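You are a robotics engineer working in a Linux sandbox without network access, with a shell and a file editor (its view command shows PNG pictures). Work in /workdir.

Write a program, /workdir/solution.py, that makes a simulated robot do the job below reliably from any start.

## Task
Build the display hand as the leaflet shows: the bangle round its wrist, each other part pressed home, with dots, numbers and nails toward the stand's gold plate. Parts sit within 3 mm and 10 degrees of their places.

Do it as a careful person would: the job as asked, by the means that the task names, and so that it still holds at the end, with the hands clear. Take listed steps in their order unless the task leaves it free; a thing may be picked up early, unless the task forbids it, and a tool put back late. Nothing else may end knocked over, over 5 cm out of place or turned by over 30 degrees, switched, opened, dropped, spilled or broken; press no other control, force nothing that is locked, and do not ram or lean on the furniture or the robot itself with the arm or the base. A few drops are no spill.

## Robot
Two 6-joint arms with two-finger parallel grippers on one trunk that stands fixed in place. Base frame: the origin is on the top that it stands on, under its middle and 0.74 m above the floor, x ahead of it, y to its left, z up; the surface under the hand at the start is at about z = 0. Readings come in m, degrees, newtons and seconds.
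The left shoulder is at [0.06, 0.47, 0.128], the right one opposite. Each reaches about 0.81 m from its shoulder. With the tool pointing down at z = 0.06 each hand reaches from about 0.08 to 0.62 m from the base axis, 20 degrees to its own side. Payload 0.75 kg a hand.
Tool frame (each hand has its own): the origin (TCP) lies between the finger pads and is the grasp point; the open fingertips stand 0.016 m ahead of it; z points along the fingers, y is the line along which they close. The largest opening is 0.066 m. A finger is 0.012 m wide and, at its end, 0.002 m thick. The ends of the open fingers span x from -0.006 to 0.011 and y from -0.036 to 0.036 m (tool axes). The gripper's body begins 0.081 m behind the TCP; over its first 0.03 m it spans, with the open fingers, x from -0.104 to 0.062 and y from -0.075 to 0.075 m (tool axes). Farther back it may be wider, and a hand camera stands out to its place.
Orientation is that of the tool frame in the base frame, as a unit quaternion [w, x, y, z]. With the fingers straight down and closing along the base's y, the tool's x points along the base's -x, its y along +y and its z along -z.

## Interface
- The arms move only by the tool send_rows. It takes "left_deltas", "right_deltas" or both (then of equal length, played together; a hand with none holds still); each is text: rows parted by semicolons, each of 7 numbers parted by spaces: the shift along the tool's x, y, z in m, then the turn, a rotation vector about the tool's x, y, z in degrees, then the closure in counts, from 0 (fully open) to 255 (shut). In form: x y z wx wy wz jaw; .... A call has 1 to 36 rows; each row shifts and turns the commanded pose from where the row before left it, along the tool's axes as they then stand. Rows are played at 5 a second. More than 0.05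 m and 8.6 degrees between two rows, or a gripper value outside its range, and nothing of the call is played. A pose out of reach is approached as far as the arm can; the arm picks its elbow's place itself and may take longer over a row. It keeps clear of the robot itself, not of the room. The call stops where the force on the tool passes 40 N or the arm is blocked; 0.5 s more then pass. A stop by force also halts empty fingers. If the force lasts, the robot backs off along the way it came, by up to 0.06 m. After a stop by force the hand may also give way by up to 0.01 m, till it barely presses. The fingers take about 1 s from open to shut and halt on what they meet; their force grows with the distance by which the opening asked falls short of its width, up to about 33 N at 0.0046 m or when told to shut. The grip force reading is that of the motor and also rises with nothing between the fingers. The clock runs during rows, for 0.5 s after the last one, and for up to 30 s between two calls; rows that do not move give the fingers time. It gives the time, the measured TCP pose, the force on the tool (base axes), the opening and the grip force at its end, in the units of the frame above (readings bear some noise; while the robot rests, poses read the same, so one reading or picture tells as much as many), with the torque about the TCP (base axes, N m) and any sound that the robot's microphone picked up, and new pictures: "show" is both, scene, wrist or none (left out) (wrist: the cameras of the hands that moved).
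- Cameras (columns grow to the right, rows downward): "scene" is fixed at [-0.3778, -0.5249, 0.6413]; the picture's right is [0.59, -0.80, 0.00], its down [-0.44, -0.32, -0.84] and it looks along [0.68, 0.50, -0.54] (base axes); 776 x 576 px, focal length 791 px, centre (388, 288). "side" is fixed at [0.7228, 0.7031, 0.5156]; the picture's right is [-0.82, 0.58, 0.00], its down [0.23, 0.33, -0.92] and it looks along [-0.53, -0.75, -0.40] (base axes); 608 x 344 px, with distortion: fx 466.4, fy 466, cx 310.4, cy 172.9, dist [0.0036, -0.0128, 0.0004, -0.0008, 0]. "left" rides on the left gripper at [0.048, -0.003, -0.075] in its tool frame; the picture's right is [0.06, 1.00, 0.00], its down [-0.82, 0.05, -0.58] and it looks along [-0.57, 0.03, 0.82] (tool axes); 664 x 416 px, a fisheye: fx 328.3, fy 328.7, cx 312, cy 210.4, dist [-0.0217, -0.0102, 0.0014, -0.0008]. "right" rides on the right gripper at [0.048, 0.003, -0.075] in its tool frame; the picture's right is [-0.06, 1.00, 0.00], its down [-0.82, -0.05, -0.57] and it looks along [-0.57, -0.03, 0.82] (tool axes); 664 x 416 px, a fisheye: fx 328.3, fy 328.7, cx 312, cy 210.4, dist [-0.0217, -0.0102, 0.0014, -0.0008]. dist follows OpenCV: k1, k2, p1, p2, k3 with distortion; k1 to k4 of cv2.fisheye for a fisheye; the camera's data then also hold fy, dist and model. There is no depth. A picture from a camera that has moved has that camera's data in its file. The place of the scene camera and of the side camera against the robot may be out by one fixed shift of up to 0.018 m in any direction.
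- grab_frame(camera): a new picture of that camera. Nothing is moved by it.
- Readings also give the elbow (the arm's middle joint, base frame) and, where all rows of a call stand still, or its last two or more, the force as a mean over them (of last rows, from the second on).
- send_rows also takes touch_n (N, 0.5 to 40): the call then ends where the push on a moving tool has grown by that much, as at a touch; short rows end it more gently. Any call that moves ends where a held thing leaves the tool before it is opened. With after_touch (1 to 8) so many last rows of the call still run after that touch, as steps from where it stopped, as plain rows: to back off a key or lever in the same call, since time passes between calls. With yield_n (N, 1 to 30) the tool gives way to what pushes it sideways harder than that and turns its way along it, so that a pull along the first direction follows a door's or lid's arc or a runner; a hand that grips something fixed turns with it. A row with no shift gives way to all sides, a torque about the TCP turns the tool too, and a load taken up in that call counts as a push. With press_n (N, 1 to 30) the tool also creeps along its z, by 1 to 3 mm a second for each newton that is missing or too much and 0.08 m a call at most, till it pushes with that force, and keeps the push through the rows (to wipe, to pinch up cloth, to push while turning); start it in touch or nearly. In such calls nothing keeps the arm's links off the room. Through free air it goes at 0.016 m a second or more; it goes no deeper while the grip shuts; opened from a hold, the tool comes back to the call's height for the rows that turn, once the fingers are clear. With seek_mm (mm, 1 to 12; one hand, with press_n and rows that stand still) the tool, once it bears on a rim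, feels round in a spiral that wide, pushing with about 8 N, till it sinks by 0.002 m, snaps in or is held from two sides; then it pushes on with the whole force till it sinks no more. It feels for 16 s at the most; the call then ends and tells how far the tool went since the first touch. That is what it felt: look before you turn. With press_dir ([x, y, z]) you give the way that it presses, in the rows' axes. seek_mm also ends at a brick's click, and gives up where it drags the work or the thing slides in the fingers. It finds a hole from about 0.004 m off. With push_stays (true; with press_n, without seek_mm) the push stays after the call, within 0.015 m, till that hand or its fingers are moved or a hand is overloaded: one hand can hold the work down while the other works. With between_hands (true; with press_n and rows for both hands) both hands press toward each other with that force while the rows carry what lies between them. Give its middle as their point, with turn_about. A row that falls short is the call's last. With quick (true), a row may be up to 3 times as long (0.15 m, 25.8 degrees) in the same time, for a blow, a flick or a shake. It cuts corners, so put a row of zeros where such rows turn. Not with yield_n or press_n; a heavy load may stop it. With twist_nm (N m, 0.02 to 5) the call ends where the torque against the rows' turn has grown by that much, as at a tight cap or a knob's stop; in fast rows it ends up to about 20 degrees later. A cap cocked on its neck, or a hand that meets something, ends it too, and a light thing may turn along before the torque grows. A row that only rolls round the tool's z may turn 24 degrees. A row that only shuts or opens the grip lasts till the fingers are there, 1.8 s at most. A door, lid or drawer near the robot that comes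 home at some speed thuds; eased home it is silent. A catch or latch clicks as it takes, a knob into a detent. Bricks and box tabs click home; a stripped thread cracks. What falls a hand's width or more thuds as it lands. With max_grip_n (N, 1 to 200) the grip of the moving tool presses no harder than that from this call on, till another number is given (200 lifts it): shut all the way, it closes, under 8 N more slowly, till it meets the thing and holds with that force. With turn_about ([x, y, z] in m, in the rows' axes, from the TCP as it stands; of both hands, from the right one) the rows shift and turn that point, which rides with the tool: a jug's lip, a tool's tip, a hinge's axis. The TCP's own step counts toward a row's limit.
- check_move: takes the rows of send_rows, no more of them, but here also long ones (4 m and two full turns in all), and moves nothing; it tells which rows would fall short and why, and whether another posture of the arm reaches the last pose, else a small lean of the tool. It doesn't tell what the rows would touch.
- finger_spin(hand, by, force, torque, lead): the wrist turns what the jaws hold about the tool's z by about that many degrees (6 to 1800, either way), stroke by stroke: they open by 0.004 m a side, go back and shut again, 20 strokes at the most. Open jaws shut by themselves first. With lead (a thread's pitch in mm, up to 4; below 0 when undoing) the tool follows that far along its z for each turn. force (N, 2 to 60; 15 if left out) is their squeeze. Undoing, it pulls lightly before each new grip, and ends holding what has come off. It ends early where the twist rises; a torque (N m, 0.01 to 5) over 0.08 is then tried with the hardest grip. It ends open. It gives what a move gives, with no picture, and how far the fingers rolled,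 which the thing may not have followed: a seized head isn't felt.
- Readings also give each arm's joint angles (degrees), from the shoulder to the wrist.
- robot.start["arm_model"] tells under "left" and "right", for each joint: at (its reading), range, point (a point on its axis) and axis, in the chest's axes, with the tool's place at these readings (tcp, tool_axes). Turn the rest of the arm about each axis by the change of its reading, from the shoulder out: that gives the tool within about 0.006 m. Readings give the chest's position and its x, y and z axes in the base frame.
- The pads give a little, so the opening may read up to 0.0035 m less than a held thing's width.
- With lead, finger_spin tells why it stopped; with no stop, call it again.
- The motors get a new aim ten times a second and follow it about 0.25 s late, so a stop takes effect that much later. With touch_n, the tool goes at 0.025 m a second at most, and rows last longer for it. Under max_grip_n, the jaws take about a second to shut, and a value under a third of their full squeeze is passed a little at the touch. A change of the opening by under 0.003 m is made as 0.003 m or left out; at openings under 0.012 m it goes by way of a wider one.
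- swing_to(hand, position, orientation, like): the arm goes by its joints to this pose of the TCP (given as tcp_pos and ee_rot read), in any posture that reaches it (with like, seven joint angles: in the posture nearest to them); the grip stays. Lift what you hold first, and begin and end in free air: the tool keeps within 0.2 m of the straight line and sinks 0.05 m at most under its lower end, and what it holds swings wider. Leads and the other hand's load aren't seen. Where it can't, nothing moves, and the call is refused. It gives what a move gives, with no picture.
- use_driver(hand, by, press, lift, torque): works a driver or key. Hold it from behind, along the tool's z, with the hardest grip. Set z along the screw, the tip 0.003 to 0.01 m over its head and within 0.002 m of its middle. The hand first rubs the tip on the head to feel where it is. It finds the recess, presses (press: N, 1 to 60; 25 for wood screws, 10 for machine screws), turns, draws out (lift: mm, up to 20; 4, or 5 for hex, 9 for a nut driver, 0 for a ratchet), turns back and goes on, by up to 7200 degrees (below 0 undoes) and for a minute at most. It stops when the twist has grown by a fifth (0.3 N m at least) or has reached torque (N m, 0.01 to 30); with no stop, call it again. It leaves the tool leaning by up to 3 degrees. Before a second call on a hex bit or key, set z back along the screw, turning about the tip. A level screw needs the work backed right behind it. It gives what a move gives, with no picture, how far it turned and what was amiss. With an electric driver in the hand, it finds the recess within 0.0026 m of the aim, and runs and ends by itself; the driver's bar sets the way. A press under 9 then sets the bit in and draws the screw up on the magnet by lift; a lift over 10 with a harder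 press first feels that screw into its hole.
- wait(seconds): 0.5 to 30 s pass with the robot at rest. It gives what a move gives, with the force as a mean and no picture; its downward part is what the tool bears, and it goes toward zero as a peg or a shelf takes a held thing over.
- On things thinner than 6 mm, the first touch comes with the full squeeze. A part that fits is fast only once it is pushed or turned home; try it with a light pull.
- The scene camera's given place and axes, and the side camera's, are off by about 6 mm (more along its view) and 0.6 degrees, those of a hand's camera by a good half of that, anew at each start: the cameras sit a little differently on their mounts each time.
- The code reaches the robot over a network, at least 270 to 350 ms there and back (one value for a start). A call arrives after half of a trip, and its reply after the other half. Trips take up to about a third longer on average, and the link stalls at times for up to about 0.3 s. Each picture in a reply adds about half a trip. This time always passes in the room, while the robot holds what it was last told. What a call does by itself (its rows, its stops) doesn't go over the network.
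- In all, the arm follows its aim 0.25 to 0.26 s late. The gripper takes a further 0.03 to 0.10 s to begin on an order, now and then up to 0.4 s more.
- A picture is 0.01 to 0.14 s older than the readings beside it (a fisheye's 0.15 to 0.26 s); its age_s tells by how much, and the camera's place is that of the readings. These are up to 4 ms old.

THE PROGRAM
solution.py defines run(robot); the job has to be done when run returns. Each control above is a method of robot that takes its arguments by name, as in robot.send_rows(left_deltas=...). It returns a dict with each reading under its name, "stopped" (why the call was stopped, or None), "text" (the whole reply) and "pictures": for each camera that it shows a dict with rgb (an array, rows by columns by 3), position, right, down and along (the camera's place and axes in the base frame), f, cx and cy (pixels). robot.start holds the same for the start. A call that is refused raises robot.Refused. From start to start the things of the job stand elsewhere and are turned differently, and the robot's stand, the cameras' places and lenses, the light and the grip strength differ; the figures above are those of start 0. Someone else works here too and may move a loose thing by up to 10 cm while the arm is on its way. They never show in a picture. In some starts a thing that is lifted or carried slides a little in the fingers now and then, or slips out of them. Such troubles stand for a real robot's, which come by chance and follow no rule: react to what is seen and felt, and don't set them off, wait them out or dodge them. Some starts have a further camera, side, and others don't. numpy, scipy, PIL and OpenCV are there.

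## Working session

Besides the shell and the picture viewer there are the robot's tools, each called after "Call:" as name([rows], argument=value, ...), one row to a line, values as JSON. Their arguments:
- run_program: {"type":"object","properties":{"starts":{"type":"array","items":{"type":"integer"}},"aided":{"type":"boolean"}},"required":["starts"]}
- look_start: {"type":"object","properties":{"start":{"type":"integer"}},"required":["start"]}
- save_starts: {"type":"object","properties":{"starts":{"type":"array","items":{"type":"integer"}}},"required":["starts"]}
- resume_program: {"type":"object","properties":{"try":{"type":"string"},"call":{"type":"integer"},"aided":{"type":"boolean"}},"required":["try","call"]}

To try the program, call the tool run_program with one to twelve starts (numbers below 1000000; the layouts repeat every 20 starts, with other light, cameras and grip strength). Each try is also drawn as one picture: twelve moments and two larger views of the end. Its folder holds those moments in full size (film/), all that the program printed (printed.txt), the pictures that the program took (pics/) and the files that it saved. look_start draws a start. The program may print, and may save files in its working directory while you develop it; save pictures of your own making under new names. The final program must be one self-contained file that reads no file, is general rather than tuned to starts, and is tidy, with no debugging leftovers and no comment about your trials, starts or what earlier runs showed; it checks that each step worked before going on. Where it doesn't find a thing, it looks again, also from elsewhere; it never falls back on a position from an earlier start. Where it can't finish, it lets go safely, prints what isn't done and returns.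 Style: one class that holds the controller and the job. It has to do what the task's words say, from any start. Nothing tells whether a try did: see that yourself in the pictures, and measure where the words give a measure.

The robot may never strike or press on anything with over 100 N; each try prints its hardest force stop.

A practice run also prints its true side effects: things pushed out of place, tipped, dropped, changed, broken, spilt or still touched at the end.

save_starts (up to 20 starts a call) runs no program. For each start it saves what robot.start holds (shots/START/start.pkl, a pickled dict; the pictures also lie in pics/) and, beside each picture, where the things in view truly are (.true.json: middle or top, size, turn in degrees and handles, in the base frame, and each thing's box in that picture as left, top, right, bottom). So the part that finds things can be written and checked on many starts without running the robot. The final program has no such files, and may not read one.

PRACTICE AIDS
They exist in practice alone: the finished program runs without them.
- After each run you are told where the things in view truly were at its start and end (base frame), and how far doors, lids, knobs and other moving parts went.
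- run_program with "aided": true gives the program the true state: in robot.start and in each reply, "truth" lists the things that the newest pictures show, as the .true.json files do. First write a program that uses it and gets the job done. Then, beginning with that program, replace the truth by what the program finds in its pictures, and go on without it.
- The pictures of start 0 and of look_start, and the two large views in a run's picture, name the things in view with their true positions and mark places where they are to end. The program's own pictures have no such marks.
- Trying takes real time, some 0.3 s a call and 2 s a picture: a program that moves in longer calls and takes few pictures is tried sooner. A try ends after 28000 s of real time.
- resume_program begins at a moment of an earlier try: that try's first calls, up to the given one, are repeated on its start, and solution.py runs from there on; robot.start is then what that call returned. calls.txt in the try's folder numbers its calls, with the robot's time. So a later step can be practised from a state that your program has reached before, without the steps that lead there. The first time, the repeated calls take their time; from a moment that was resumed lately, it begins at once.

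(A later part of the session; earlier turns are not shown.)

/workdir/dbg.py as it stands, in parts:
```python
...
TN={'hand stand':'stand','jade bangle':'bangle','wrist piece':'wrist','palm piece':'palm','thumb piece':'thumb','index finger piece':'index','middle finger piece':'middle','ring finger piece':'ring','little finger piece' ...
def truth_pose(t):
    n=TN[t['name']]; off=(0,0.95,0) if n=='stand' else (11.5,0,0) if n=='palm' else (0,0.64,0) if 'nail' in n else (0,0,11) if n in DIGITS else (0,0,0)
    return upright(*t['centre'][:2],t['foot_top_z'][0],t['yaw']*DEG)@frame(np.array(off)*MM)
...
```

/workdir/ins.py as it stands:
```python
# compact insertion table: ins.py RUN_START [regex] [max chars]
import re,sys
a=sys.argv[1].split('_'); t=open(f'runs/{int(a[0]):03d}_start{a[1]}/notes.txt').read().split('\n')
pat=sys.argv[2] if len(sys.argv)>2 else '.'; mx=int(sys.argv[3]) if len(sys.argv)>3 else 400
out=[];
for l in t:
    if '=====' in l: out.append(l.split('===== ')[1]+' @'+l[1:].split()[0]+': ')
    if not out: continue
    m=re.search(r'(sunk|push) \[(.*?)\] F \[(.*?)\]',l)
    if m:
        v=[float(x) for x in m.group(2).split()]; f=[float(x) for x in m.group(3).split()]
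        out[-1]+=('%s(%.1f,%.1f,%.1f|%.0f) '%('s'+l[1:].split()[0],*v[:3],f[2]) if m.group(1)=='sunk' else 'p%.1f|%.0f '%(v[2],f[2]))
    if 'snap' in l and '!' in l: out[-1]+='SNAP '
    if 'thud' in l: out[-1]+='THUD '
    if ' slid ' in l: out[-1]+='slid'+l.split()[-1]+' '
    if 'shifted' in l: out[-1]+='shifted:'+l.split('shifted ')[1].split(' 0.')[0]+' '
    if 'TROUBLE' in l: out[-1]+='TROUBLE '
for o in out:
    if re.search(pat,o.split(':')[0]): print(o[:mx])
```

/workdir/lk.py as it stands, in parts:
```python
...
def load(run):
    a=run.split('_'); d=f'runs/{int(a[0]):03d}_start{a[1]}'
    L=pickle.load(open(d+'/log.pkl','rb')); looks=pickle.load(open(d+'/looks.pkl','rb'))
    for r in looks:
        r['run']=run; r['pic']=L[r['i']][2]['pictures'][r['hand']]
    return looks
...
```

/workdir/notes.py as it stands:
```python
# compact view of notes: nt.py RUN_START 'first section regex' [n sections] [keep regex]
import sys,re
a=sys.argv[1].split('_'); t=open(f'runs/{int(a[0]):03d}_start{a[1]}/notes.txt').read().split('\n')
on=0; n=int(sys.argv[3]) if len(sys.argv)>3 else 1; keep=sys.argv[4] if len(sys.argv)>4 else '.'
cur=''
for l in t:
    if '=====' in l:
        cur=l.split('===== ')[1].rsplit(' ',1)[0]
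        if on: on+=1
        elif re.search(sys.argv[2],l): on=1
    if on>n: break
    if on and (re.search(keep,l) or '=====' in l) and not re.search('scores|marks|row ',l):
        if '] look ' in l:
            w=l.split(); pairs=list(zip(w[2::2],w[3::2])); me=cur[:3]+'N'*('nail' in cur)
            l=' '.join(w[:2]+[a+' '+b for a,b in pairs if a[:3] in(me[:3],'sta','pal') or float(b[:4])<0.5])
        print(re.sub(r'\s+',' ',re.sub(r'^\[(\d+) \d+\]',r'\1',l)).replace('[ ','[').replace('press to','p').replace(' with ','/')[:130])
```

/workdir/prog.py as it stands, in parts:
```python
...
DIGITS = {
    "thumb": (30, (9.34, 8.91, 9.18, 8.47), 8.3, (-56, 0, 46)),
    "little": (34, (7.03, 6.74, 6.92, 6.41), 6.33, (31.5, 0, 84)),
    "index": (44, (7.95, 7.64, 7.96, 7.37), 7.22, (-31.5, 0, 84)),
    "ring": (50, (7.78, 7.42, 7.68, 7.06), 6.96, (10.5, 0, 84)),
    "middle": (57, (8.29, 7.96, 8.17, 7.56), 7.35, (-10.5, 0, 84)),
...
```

View /workdir/start0/pics/000_scene.png

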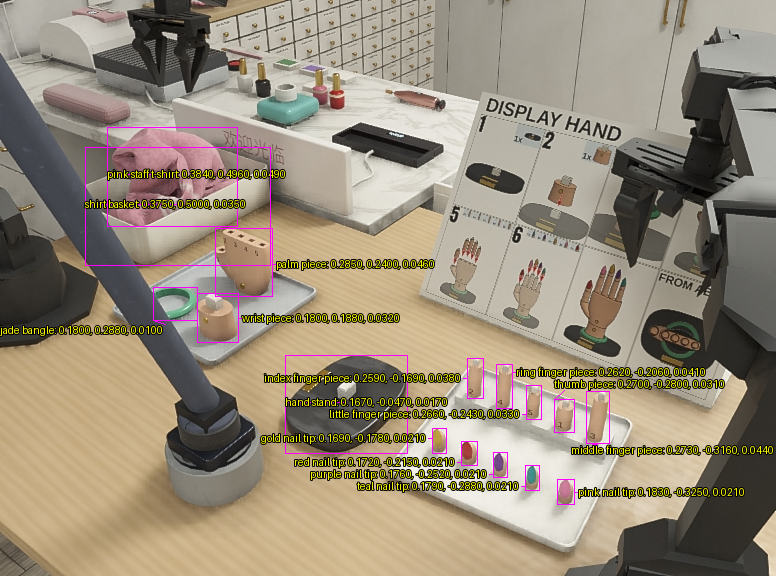

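```bash
cd /workdir && cat fake.py | head -80; cat replay.py lk.py | head -60; python3 notes.py 15_302 'thumb 0' 1 | head -5; grep -n 'vantage\|scores\|marks\|row ' runs/015_start302/notes.txt | cut -c1-200 | head -70
```

```text
# kinematic stand-in for the robot: checks planning and rows without the simulator
import sys,pickle,json,glob,time
from dbg import *
class Fake:
    class Refused(Exception): pass
    def __init__(s,n):
        s.start=pickle.load(open(f'/workdir/shots/{n}/start.pkl','rb')); s.t=0; s.ch={h:chain_of(s.start,h) for h in('left','right')}
        s.q={h:s.ch[h].rest.copy() for h in s.ch}; s.qc={h:s.q[h].copy() for h in s.ch}; s.w={h:0.066 for h in s.ch}; s.calls=0
        T={}
        for f in glob.glob(f'/workdir/shots/{n}/pics/*.true.json'):
            for t in json.load(open(f))['things']: T[t['name']]=t
        s.start['truth']=list(T.values())
    def reply(s):
        r=dict(time=s.t,stopped=None,text=''); s.calls+=1
        for h in s.ch:
            T=s.ch[h].shoulder@forward(s.ch[h],s.q[h])[0]
            r.update({h+'_tcp_pos':T[:3,3].round(4),h+'_ee_rot':np.roll(Rotation.from_matrix(T[:3,:3]).as_quat(),1).round(3),h+'_joint angles':np.insert(s.q[h]/DEG,2,0).round(1),h+'_width':s.w[h],h+'_wrist_force':[0,0,0]})
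        return r
    def follow(s,h): s.q[h]=np.clip(s.q[h],s.qc[h]-LAG_RISING*1.1,s.qc[h]-LAG_FALLING*1.1)
    def swing_to(s,hand,position,orientation,like):
        s.qc[hand]=np.array(like)[JOINTS]*DEG; s.follow(hand); s.t+=1.5; return s.reply()
    def send_rows(s,**k):
        for h in s.ch:
            for row in k.get(h+'_deltas','').split(';') if h+'_deltas' in k else []:
                v=np.array(row.split(),float); assert np.linalg.norm(v[:3])<=0.05 and np.linalg.norm(v[3:6])<=8.6
                s.qc[h]=backward(s.ch[h],moved(forward(s.ch[h],s.qc[h])[0],v[:6]*[1,1,1,DEG,DEG,DEG]),s.qc[h]); s.follow(h); s.t+=0.2
                s.w[h]=max(0.066*(1-v[6]/255),s.b.parts[s.b.now].width if v[6]==255 else 0)
        s.t+=0.9; return s.reply()
class Blind(Dbg):
    def look(s,hand,*needed):
        v=s.arms[hand].view=view_of(s.robot.start['pictures'][hand]); return v
    def fit(s,hand,name,m): s.now=name; return Builder.fit(s,hand,name,m)
    def push(s,hand,name,hopeless): s.arms[hand].snapped=s.now!='index' or not s.arms[hand].load
    def centre(s,hand,name):
        s.nodes[name].pose=shifted(s.nodes[name].pose,(0,0.004,0)); Builder.centre(s,hand,name)
    def note(s,*a):
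        if a[0]=='plan' and len(sys.argv)>2: print(*a)
        if len(sys.argv)>3: print(*a)
        if a[0]=='TROUBLE': print(*a,traceback.extract_tb(a[2].__traceback__)[-2].name)
prog.print=lambda *a:None
if __name__=='__main__':
  for n in eval(sys.argv[1]):
    rb=Fake(n); b=rb.b=Blind(rb); b.aid(); t=time.time()
    if len(b.known())<14: print(n,'missing',set(b.parts)-set(b.known())); continue
    b.build(); print(n,len(b.built),'sim %.0f s'%rb.t,rb.calls,'calls cpu %.0f'%(time.time()-t),flush=True)
# replays a logged try through the program and stores, for every picture, what was expected and fitted
import sys,pickle,io,contextlib
from dbg import *
a=sys.argv[1].split('_'); d=f'runs/{int(a[0]):03d}_start{a[1]}'
L=pickle.load(open(d+'/log.pkl','rb'))
class Rp:
    class Refused(Exception): pass
    start=L[0][2]; i=0
    def __getattr__(s,k):
        def f(**a):
            s.i+=1; assert L[s.i][0]==k,(s.i,k,L[s.i][0]); return L[s.i][2]
        return f
looks=[]
class D(Dbg):
    def look(s,hand,*needed):
        v=s.photograph(hand); rec=dict(i=len(s.robot.log)-1,hand=hand,load=s.arms[hand].load,width=s.arms[hand].width,hidden=v.hidden,prior={},built=list(s.built),needed=needed); lost=None
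        for n in s.known():
            p,r=s.between(v.camera,n); rec['prior'][n]=(p,r@s.cov@r.T+SHAPE_ERROR,s.slack(n))
            if s.see(v,n) is False and n in needed: lost=n; break
        rec['post']={n:s.pose(n,v.camera) for n in s.known()+[hand+' jaws']}; rec['cam']=s.pose(v.camera); looks.append(rec)
        if lost: s.found.remove(lost); raise RuntimeError('lost')
        return v
b=D(Rp(),save=False,out=io.StringIO())
with contextlib.redirect_stdout(io.StringIO()):
    try: b.build()
    except Exception as e: print(repr(e),file=sys.stderr)
pickle.dump(looks,open(d+'/looks.pkl','wb')); print(len(looks),b.robot.robot.i,len(L))
import pickle,sys,io
from dbg import *
def load(run):
    a=run.split('_'); d=f'runs/{int(a[0]):03d}_start{a[1]}'
    L=pickle.load(open(d+'/log.pkl','rb')); looks=pickle.load(open(d+'/looks.pkl','rb'))
    for r in looks:
        r['run']=run; r['pic']=L[r['i']][2]['pictures'][r['hand']]
    return looks
def view(r):
    if 'v' not in r: r['v']=view_of(r['pic']); r['v'].hidden=r['hidden']
    return r['v']
P=part_list()
def others(r,n,P=P): return [(P[o].shape,p) for o,p in r['post'].items() if o in P and o!=n]
135 ===== thumb 0
136 vantage right [270. -250. 0.] 0.34 22 35 0
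[137] look sta 0.88/86/3.1 wri 0.43/27/0.4 pal 0.76/67/0.4
[137] look thu 0.76/46/0.0 thuN 0.93/28/0.5
138 vantage right [284.9 -233.7 36.9] 0.22 42 -13 0
2:[4 8] vantage left [230.   0.   0.] 0.34 22 -60 0
3:[5 8]   scores ['sta'] [[89]]
5:[6 15] vantage left [146.9  -5.2  20.1] 0.22 42 -80 0
6:[7 15]   scores ['sta'] [[92]]
8:[7 15]   marks stand 6.2 0.1
9:[8 20] vantage left [270. 250.   0.] 0.34 22 -35 0
11:[9 20]   scores ['wri', 'ban', 'pal'] [[93, 0, 0], [0, 72, 0], [0, 0, 81]]
13:[10 29] vantage left [178.5 218.6  24. ] 0.22 42 17 0
15:[11 29]   scores ['wri'] [[92]]
17:[11 29]   marks wrist 0.5 3.3
18:[12 33] vantage left [189.2 317.9  24. ] 0.22 42 20 0
20:[13 33]   scores ['ban'] [[92]]
22:[14 36] vantage left [287.2 247.6  23.6] 0.22 42 14 0
24:[15 36]   scores ['pal'] [[82]]
88:[134 269] vantage right [148.4   5.9  58.6] 0.3 30 55 0
91:[136 273] vantage right [ 270. -250.    0.] 0.34 22 35 0
93:[137 273]   scores ['thu', 'lit', 'ind', 'rin', 'mid', 'thu', 'lit', 'ind', 'rin', 'mid'] [[50, 46, 53, 76, 0, 0, 0, 0, 0, 0], [0, 58, 60, 0, 67, 0, 0, 0, 0, 0], [60, 64, 80, 48, 0, 0, 0, 0, 0, 0],
95:[138 282] vantage right [ 284.9 -233.7   36.9] 0.22 42 -13 0
96:[139 282]   scores ['thu', 'lit', 'ind', 'rin', 'mid'] [[76, 50, 48, 52, 47, 0, 0, 0], [0, 45, 0, 0, 0, 72, 50, 50], [0, 80, 63, 0, 0, 47, 65, 0], [0, 63, 66, 0, 0, 48, 74, 0], [0, 60, 82, 0, 0, 0,
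98:[139 282]   row thumb 3
99:[139 282]   row little 5
100:[139 282]   row index 3
101:[139 282]   row ring 2
102:[139 282]   row middle 8
103:[139 282]   marks thumb 0.5 2.1
104:[139 282]   marks little 0.5 2.5
105:[139 282]   marks index 0.5 1.8
106:[139 282]   marks ring 0.5 2.1
107:[139 282]   marks middle 0.5 0.8
108:[140 288] vantage right [ 284.9 -233.7   36.9] 0.22 42 37 0
110:[141 288]   scores ['thu', 'lit', 'ind', 'rin', 'mid'] [[54, 75, 58, 56, 45, 0, 0], [52, 0, 0, 0, 0, 77, 54], [81, 0, 0, 0, 63, 47, 69], [63, 0, 0, 0, 61, 46, 82], [59, 0, 0, 0, 75, 0, 62]]
112:[141 288]   row thumb -2
113:[141 288]   row little 7
114:[141 288]   row index -1
115:[141 288]   row ring 1
116:[141 288]   row middle 2
117:[141 288]   marks thumb 0.5 1.3
118:[141 288]   marks little 0.5 1.1
119:[141 288]   marks index 0.5 0.2
120:[141 288]   marks ring 0.5 1.3
121:[141 288]   marks middle 0.5 1.3
122:[142 295] vantage right [ 284.9 -233.7   36.9] 0.22 42 -63 0
123:[143 295]   scores ['thu', 'lit', 'ind', 'rin', 'mid'] [[72, 60, 0, 0, 0, 0, 0, 0], [47, 0, 68, 45, 49, 50, 0, 0], [0, 53, 0, 64, 0, 0, 61, 0], [0, 0, 0, 76, 0, 0, 66, 0], [0, 0, 0, 56, 0, 0, 0, 6
125:[143 295]   row thumb 7
126:[143 295]   row little 2
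127:[143 295]   row ring 7
128:[143 295]   row middle 2
129:[143 295]   marks thumb 0.5 0.5
130:[143 295]   marks little 0.5 0.5
131:[143 295]   marks index 0.5 0.5
132:[143 295]   marks ring 0.5 0.5
133:[143 295]   marks middle 0.5 0.5
134:[145 306] vantage right [ 284.9 -233.7   36.9] 0.22 42 87 0
136:[146 306]   scores ['thu', 'lit', 'ind', 'rin', 'mid'] [[64, 67, 47, 0, 0, 0, 0, 0], [90, 45, 0, 73, 47, 48, 0, 0], [65, 0, 55, 45, 49, 0, 0, 0], [70, 0, 0, 0, 49, 0, 55, 52], [57, 0, 0, 0, 59, 0,
138:[148 318] vantage right [ 284.9 -233.7   36.9] 0.22 42 -113 0
139:[149 318]   scores ['thu', 'lit', 'ind', 'rin', 'mid'] [[71, 59, 50, 0, 0, 0, 0, 0], [0, 0, 0, 71, 50, 48, 0, 0], [0, 78, 0, 45, 0, 66, 51, 53], [0, 71, 0, 0, 0, 80, 62, 0], [0, 65, 0, 0, 0, 62, 0
141:[149 318]   row thumb 6
142:[149 318]   row little 3
143:[149 318]   row index 2
144:[149 318]   row ring 4
145:[149 318]   row middle -1
146:[149 318]   marks thumb 0.5 0.5
147:[149 318]   marks little 0.5 0.5
148:[149 318]   marks index 0.5 0.5
149:[149 318]   marks ring 0.5 0.5
150:[149 318]   marks middle 0.5 0.5
151:[150 325] vantage right [ 194.6 -239.1   24. ] 0.22 42 -17 0
153:[151 325]   scores ['thu', 'lit', 'ind', 'rin', 'mid'] [[71, 0, 0, 0, 0], [0, 87, 0, 0, 0], [0, 0, 87, 0, 0], [0, 0, 0, 81, 0], [0, 0, 0, 0, 88]]
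155:[151 325]   row thumb nail -2
156:[151 325]   row little nail 1
```

```bash
cd /workdir && cat > t28.py <<'E'
import json,glob
from dbg import *
for n in range(20):
    T={}
    for f in glob.glob(f'shots/{n}/pics/*.true.json'):
        for t in json.load(open(f))['things']:
            if t['name'] in TN: T[TN[t['name']]]=t
    f=[k for k in DIGITS if k in T]; nl=[k+' nail' for k in DIGITS if k+' nail' in T]
    def row(ks):
        p=np.array([truth_pose(T[k])[:2,3] for k in ks]); a=np.linalg.svd(p-p.mean(0))[2][0]; return np.degrees(np.arctan2(a[1],a[0]))%180-180,p.mean(0)*1000
    print(n,'F',[int(T[k]['yaw']) for k in f],'row %.0f'%row(f)[0],row(f)[1].round(),'N',[int(T[k]['yaw']) for k in nl],'row %.0f'%row(nl)[0],row(nl)[1].round(),'stand',T['stand']['yaw'],'wrist',T['wrist']['yaw'],'palm',T['palm']['yaw'])
E
python3 t28.py
```

```text
0 F [-84, -84, -84, -84, -84] row -84 [ 266. -243.] N [-84, -84, -84, -84, -84] row -85 [ 176. -252.] stand -178.0 wrist -90.0 palm -90.0
1 F [-77, -77, -77, -77, -77] row -78 [ 328. -231.] N [-77, -77, -77, -77, -77] row -78 [ 241. -250.] stand -160.0 wrist -80.0 palm -80.0
2 F [-87, -87, -87, -87, -87] row -87 [ 282. -238.] N [-87, -87, -87, -87, -87] row -87 [ 192. -242.] stand -5.0 wrist -96.0 palm -96.0
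3 F [-91, -91, -91, -91, -91] row -90 [ 324. -250.] N [-91, -91, -91, -91, -91] row -90 [ 234. -250.] stand 3.0 wrist -86.0 palm -86.0
4 F [-90, -90, -90, -90, -90] row -90 [ 385. -205.] N [-90, -90, -90, -90, -90] row -90 [ 295. -205.] stand 87.0 wrist -86.0 palm -86.0
5 F [-95, -95, -95, -95, -95] row -95 [ 360. -254.] N [-95, -95, -95, -95, -95] row -95 [ 270. -247.] stand 79.0 wrist -86.0 palm -86.0
6 F [-79, -79, -79, -79, -79] row -79 [ 320. -243.] N [-79, -79, -79, -79, -79] row -79 [ 232. -260.] stand -83.0 wrist -99.0 palm -99.0
7 F [-77, -77, -77, -77, -77] row -77 [ 319. -234.] N [-77, -77, -77, -77, -77] row -77 [ 232. -254.] stand 66.0 wrist -92.0 palm -92.0
8 F [-85, -85, -85, -85, -85] row -84 [ 308. -301.] N [-85, -85, -85, -85, -85] row -85 [ 218. -309.] stand -24.0 wrist -89.0 palm -89.0
9 F [-85, -85, -85, -85, -85] row -85 [ 365. -192.] N [-85, -85, -85, -85, -85] row -85 [ 275. -200.] stand 130.0 wrist -100.0 palm -100.0
10 F [-84, -84, -84, -84, -84] row -84 [ 319. -230.] N [-84, -84, -84, -84, -84] row -84 [ 230. -240.] stand 26.0 wrist -90.0 palm -90.0
11 F [-82, -82, -82, -82, -82] row -82 [ 374. -288.] N [-82, -82, -82, -82, -82] row -82 [ 285. -300.] stand 62.0 wrist -107.0 palm -107.0
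12 F [-85, -85, -85, -85, -85] row -85 [ 326. -206.] N [-85, -85, -85, -85, -85] row -85 [ 236. -214.] stand -16.0 wrist -80.0 palm -80.0
13 F [-83, -83, -83, -83, -83] row -83 [ 279. -235.] N [-83, -83, -83, -83, -83] row -83 [ 190. -247.] stand 61.0 wrist -86.0 palm -86.0
14 F [-95, -95, -95, -95, -95] row -95 [ 310. -255.] N [-95, -95, -95, -95, -95] row -95 [ 220. -247.] stand -168.0 wrist -95.0 palm -95.0
15 F [-84, -84, -84, -84, -84] row -84 [ 386. -280.] N [-84, -84, -84, -84, -84] row -84 [ 296. -289.] stand 156.0 wrist -95.0 palm -95.0
16 F [-90, -90, -90, -90, -90] row -90 [ 325. -240.] N [-90, -90, -90, -90, -90] row -90 [ 235. -240.] stand -180.0 wrist -79.0 palm -79.0
17 F [-89, -89, -89, -89, -89] row -89 [ 372. -295.] N [-89, -89, -89, -89, -89] row -89 [ 282. -297.] stand -129.0 wrist -90.0 palm -90.0
18 F [-87, -87, -87, -87, -87] row -87 [ 328. -255.] N [-87, -87, -87, -87, -87] row -87 [ 239. -260.] stand 172.0 wrist -78.0 palm -78.0
19 F [-89, -89, -89, -89, -89] row -89 [ 312. -251.] N [-89, -89, -89, -89, -89] row -89 [ 222. -253.] stand -145.0 wrist -98.0 palm -98.0
```

```bash
cd /workdir && for s in 300 301 302 303 304 306 308 310 311; do echo "== $s"; python3 ins.py 15_$s 'nail' 230; done
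```

```text
== 300
thumb nail 0 @358: shifted:thumb nail s384(-1.2,-0.4,12.7|15) s397(-2.7,-0.2,12.4|13) s410(-0.7,-0.6,13.1|9) p13.1|10 s427(1.5,0.1,6.9|16) s438(-0.0,-1.5,13.5|13) p13.4|17 s454(1.0,0.3,9.4|10) p8.7|9 s462(-1.5,0.3,12.8|14) p12.9|1
thumb nail 1 @493: shifted:stand shifted:thumb nail s507(0.0,0.5,9.3|14) p9.1|16 s516(0.2,0.2,9.4|14) p8.0|14 s536(-0.0,0.1,10.3|13) p8.9|17 s551(-2.2,1.8,10.6|12) shifted:stand s563(0.0,-0.3,10.6|16) p10.4|15 shifted:thumb nail s
thumb nail 2 @619: s638(0.1,0.0,9.5|14) p9.4|16 s647(0.1,0.2,9.1|14) p9.0|13 s667(-0.0,0.3,10.3|11) p10.3|14 s675(-0.2,0.2,9.9|13) p9.8|17 s688(1.8,-1.5,15.8|16) shifted:thumb nail s702(1.2,-0.0,10.6|14) p10.3|16 s714(-1.1,0.5,10.
thumb nail 3 @737: s754(-1.4,1.0,11.1|15) s765(-1.4,1.3,10.9|20) s776(-0.5,0.1,10.9|14) p10.9|17 s784(-1.8,0.9,14.9|16) s795(-1.3,0.5,10.7|14) shifted:stand s812(0.0,0.5,15.7|21) s824(-1.7,-0.4,9.9|13) p9.9|16 s838(-0.9,1.4,11.3|1
thumb nail 4 @851: s866(-1.5,0.4,9.9|9) s873(-0.8,0.2,9.7|14) p9.8|16 shifted:thumb nail s888(-2.2,-0.5,10.1|14) s895(-0.1,0.6,12.7|12) p12.7|17 s909(0.3,-1.2,13.1|14) p13.0|18 s924(-1.7,-0.5,11.6|16) s930(-3.3,-0.7,9.7|14) s939(-
thumb nail 5 @949: s965(-0.1,0.1,12.1|14) p12.3|16 s974(-0.5,-1.0,11.9|12) s986(-1.6,-0.3,11.2|12) s993(-0.1,1.1,12.0|13) p12.0|17 s1009(-2.6,-1.0,9.4|15) s1021(-0.2,-0.2,11.9|12) s1034(-2.1,-0.4,9.4|11) s1045(-0.6,-0.4,11.6|9) p1
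== 301
thumb nail 0 @379: s405(-0.4,0.2,4.5|10) SNAP p1.3|12 
little nail 0 @410: shifted:middle nail s439(0.0,0.0,6.2|10) p6.0|10 p4.4|12 SNAP p0.3|10 
index nail 0 @446: s472(0.1,0.2,6.8|7) p6.5|-5 s481(-0.5,0.3,5.7|9) p4.5|-0 p4.2|3 p2.5|12 p1.9|16 SNAP p0.3|17 
ring nail 0 @490: s517(-0.1,-0.1,5.9|7) p4.3|5 p4.3|6 SNAP p0.3|7 
middle nail 0 @524: s549(0.1,0.5,6.6|8) p6.1|8 p5.9|7 p5.9|10 p5.7|13 p5.6|25 p2.6|25 SNAP p-2.6|22 
== 302
thumb nail 0 @341: shifted:middle nail s365(0.1,0.4,3.7|13) SNAP p0.1|15 
little nail 0 @370: s399(0.3,0.5,6.5|8) p6.2|8 p4.8|10 SNAP p0.8|6 
index nail 0 @406: s429(0.7,0.3,5.1|13) p4.2|16 p2.4|14 SNAP p0.1|16 
ring nail 0 @436: shifted:ring nail shifted:bangle s463(0.1,0.1,5.8|9) p4.7|7 p4.7|7 p1.1|10 SNAP p-0.2|17 
middle nail 0 @471: shifted:middle nail shifted:middle nail s494(-0.4,-0.0,10.8|13) p9.3|15 s504(-0.7,0.3,9.3|15) p9.0|14 shifted:middle nail s520(-0.3,-0.2,9.5|10) p8.8|11 s534(-0.4,0.8,8.6|11) p7.5|14 s551(0.1,0.5,8.1|16) shifte
middle nail 1 @596: s609(-0.2,-0.2,8.0|8) p8.1|10 s617(-0.3,0.4,8.1|11) p8.2|10 s635(0.0,-0.4,7.9|9) p8.0|11 s645(0.2,0.7,8.1|13) p7.9|14 s656(0.1,0.4,8.1|9) s672(0.2,-0.3,8.1|7) p8.1|11 s681(-0.0,0.9,7.8|13) s690(0.1,0.2,7.5|8) p
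middle nail 2 @703: s716(-0.0,-0.0,7.7|9) p7.7|12 s725(-0.0,0.6,7.6|13) p7.4|16 s741(-0.0,0.4,7.5|10) p7.7|13 s752(-0.0,0.4,7.6|12) p7.6|15 s764(0.5,-0.2,7.6|12) p7.6|15 s783(0.9,0.2,7.4|10) p7.4|14 s795(0.1,0.8,7.1|14) s808(0.1,-
middle nail 3 @821: s835(0.2,-0.4,7.2|9) p7.3|14 s845(-0.1,0.3,7.2|12) p7.1|17 s862(-0.1,-0.5,7.0|10) p6.8|12 s873(0.2,0.6,7.0|13) p7.0|17 s885(0.1,-0.9,6.8|9) p6.8|11 s900(1.9,-0.7,8.6|6) s908(0.1,-0.1,6.6|11) p6.7|12 s920(0.2,-0
middle nail 4 @936: s955(0.3,-0.6,6.7|8) p6.7|12 s969(0.1,0.6,6.5|10) p6.6|16 s990(0.3,0.3,6.5|12) p6.5|15 s999(0.4,0.6,6.5|13) p6.5|16 s1010(0.6,-0.6,6.3|10) p6.3|13 s1028(0.6,-0.4,6.0|10) p6.5|15 s1037(0.0,0.3,6.2|12) p6.2|15 TR
middle nail 5 @1043: shifted:bangle s1066(0.0,-0.1,6.2|8) p6.2|12 s1077(-0.4,0.1,6.2|8) p6.3|8 shifted:middle nail s1097(-0.0,0.3,6.8|11) p5.8|12 p5.0|7 SNAP p1.1|11 
== 303
thumb nail 0 @330: SNAP s359(-0.4,0.1,-0.6|7) p-0.6|7 
little nail 0 @363: shifted:bangle shifted:little nail s386(1.4,0.8,11.7|15) s394(-0.5,0.4,7.3|15) p5.5|8 p5.2|16 SNAP p3.5|14 
index nail 0 @401: s430(-0.6,0.2,0.8|9) SNAP p-0.6|14 
ring nail 0 @435: s463(0.3,0.4,0.9|6) SNAP p-0.7|9 
middle nail 0 @468: shifted:middle nail SNAP s493(-0.9,0.4,6.0|13) p6.0|13 
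== 304
thumb nail 0 @318: s342(-0.7,-0.2,6.2|8) p5.6|2 p4.6|10 SNAP p0.3|8 
little nail 0 @349: s373(0.1,0.4,5.6|5) p3.8|4 p2.2|7 SNAP p0.9|9 
index nail 0 @380: s405(-0.5,0.3,4.9|10) p3.5|11 p0.8|10 SNAP p-0.7|9 
ring nail 0 @412: s443(-0.4,0.2,6.0|6) p5.4|1 p5.3|4 p3.7|7 p3.2|20 p2.6|16 p1.7|23 p0.4|27 slid3.8 TROUBLE 
ring nail 1 @455: shifted:ring nail TROUBLE 
ring nail 2 @468: TROUBLE 
ring nail 3 @469: TROUBLE 
ring nail 4 @470: TROUBLE 
ring nail 5 @471: TROUBLE 
== 306
thumb nail 0 @392: s421(0.2,0.4,6.2|7) p5.5|7 p4.7|8 p4.3|8 SNAP p-0.2|13 
little nail 0 @429: s452(-0.1,0.3,5.3|7) p4.8|6 p4.3|9 SNAP p0.4|12 
index nail 0 @459: s487(-0.1,0.4,5.6|10) p4.5|9 p4.2|8 p3.0|18 p1.3|20 p0.1|18 p-2.8|22 SNAP p-9.7|22 
ring nail 0 @498: s521(-0.2,0.6,5.5|11) p5.0|8 p3.5|17 SNAP p0.5|12 
middle nail 0 @528: SNAP s553(0.1,0.1,0.6|8) p0.6|8 
== 308
thumb nail 0 @406: SNAP s428(0.7,0.4,1.9|8) p1.9|8 
little nail 0 @432: s455(0.4,0.3,5.7|7) p4.3|6 SNAP p0.6|6 
index nail 0 @461: SNAP s487(0.5,0.1,0.3|8) p0.3|8 
ring nail 0 @491: s514(0.1,0.2,6.3|7) p5.4|5 p1.9|9 SNAP p0.1|8 
middle nail 0 @521: SNAP s547(0.3,-0.0,1.6|10) p1.6|10 
== 310
thumb nail 0 @359: SNAP s389(-0.7,0.5,1.6|10) p1.6|10 
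little nail 0 @393: s415(0.0,0.1,6.9|7) p6.3|8 s431(-0.2,-0.2,6.3|9) p6.1|5 p3.9|15 p2.9|11 p2.8|15 p2.4|25 p-0.1|22 SNAP p-7.6|21 
index nail 0 @442: s468(-0.5,-0.2,6.9|9) p5.5|9 p5.3|11 p4.7|10 SNAP p1.0|19 
ring nail 0 @476: s500(0.6,0.7,5.1|8) p3.6|2 SNAP p0.0|12 
middle nail 0 @506: s528(0.1,0.1,7.0|7) p6.1|11 p4.8|11 p4.5|10 p4.1|16 p3.8|20 p1.6|21 SNAP p-8.4|20 
== 311
thumb nail 0 @410: SNAP s442(0.5,0.1,0.6|11) p0.6|11 
little nail 0 @446: s477(-0.4,0.3,5.2|9) p4.3|10 p3.7|6 p3.3|16 p2.9|18 p1.7|24 p-5.4|20 slid10.0 TROUBLE 
little nail 1 @488: s509(-1.1,0.3,7.3|2) s520(0.2,0.2,4.8|11) p4.0|11 p3.1|15 p1.6|17 SNAP p-0.6|17 
index nail 0 @528: s551(-0.4,0.0,6.6|8) p6.5|11 s563(0.1,0.1,6.4|10) p6.5|8 s580(-0.9,0.0,6.6|9) p6.4|9 s597(0.2,0.5,6.5|15) p6.3|17 s614(0.4,0.3,6.4|10) s629(1.3,-0.1,7.3|8) p7.3|6 s642(0.2,0.3,6.7|13) s652(-0.1,0.0,7.1|13) p6.8|
index nail 1 @667: s681(-0.5,0.3,7.9|8) p7.8|11 s690(0.1,0.2,7.9|13) p7.8|15 shifted:index nail s706(-0.1,0.2,10.5|11) p10.5|10 s716(-0.4,0.3,10.6|12) p10.5|14 s726(-0.4,0.2,10.4|14) s740(0.7,0.2,11.2|8) p11.2|9 s751(-1.1,0.2,11.0
index nail 2 @774: s786(-0.0,0.5,11.4|10) p11.4|8 s796(0.1,0.3,11.2|11) p11.1|13 s811(-0.2,0.2,11.2|10) p11.1|11 s820(-0.1,1.1,11.3|11) p11.2|13 s829(0.4,0.6,11.4|12) s843(-0.0,0.3,12.3|10) p12.1|13 s854(-0.5,0.2,13.7|14) p13.5|16
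index nail 3 @875: s886(0.3,0.3,13.3|9) p13.1|11 s895(0.1,0.5,13.2|13) p13.2|11 s909(-0.9,-0.1,13.5|12) p13.5|13 s917(0.0,1.2,13.2|13) p13.2|14 s930(-0.1,-0.9,13.6|15) p13.5|19 s951(1.5,-0.1,11.8|13) p11.8|13 s958(-0.6,-0.3,13.9|1
index nail 4 @980: s992(-0.2,-0.3,13.0|9) p13.1|9 s1001(-0.6,-0.0,13.7|14) p13.7|17 s1015(-0.4,0.4,13.2|11) p13.3|13 s1023(-0.4,1.0,13.2|12) p13.2|12 s1030(-0.4,-0.8,13.4|13) p13.4|12 s1045(0.9,-0.3,12.8|8) p12.7|12 s1052(-0.3,-0.
index nail 5 @1072: s1086(0.1,-0.1,13.1|15) p13.1|15 s1092(-0.1,-0.2,13.3|15) p13.1|18 s1107(-0.6,0.3,13.4|11) p13.5|9 s1120(0.4,1.5,13.2|14) p13.1|12 s1132(0.5,-1.1,13.2|14) p13.0|16 s1146(0.8,0.3,12.5|8) p12.5|8 s1155(-0.5,0.1,1
```

```bash
cd /workdir && cat > t29.py <<'E'
import pickle,sys,numpy as np
np.set_printoptions(precision=3,suppress=True)
for d in ['007_start5','009_start219','015_start305']:
    try: L=pickle.load(open(f'runs/{d}/log.pkl','rb'))
    except Exception as e: print(d,e); continue
    w0=None
    for i,(k,a,r) in enumerate(L):
        if 'left_width' not in r: continue
        w=r['left_width']
        if w0 is not None and w<0.003 and w0>0.005:
            print(d,i)
            for j in range(i-4,i+1):
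                k2,a2,r2=L[j]
                if 'left_width' in r2: print('  ',j,k2,r2['time'],r2['left_tcp_pos'],r2['left_width'],r2['stopped'],r2.get('heard'),len(a2.get('left_deltas','').split(';')))
            break
        w0=w
E
python3 t29.py; ls runs/009_start219 | head -20; grep -il 'slip' runs/*/printed.txt
```

```text
007_start5 42
   38 send_rows 73.6 [0.2278, 0.302, 0.0277] 0.0148 None None 6
   39 send_rows 74.9 [0.228, 0.3028, 0.0241] 0.0148 None None 2
   40 send_rows 76.2 [0.2285, 0.3033, 0.0241] 0.0078 None None 1
   41 send_rows 78.2 [0.2284, 0.3021, 0.0483] 0.0078 None None 5
   42 send_rows 81.1 [0.2348, 0.1536, 0.1119] 0.0 stopped in row 7 (left hand): the held thing left the tool; the commanded pose is now the measured one None 16
009_start219 23
   19 send_rows 46.0 [0.215, 0.2123, 0.0622] 0.026 None None 2
   20 send_rows 47.3 [0.2165, 0.2128, 0.0621] 0.026 None None 2
   21 send_rows 48.5 [0.2167, 0.2128, 0.0625] 0.026 None None 2
   22 send_rows 49.8 [0.2171, 0.2122, 0.0628] 0.0108 None None 1
   23 send_rows 52.1 [0.2181, 0.2126, 0.0834] 0.0 stopped in row 5 (left hand): the held thing left the tool; the commanded pose is now the measured one None 5
015_start305 63
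   59 send_rows 122.1 [0.2736, 0.2675, 0.0264] 0.0159 None None 3
   60 send_rows 123.3 [0.2737, 0.2667, 0.0265] 0.0072 None None 1
   61 send_rows 125.2 [0.2737, 0.266, 0.0458] 0.0072 None None 5
   63 send_rows 129.2 [0.2793, 0.1922, 0.081] 0.0 stopped in row 11 (left hand): the held thing left the tool; the commanded pose is now the measured one None 27
calls.txt
film
film.png
log.pkl
notes.txt
o005.jpg
o007.jpg
o009.jpg
o011.jpg
o013.jpg
o015.jpg
o017.jpg
o028.jpg
o030.jpg
o032.jpg
o041.jpg
o043.jpg
o046.jpg
o060.jpg
o062.jpg
runs/009_start219/printed.txt
runs/015_start305/printed.txt
```

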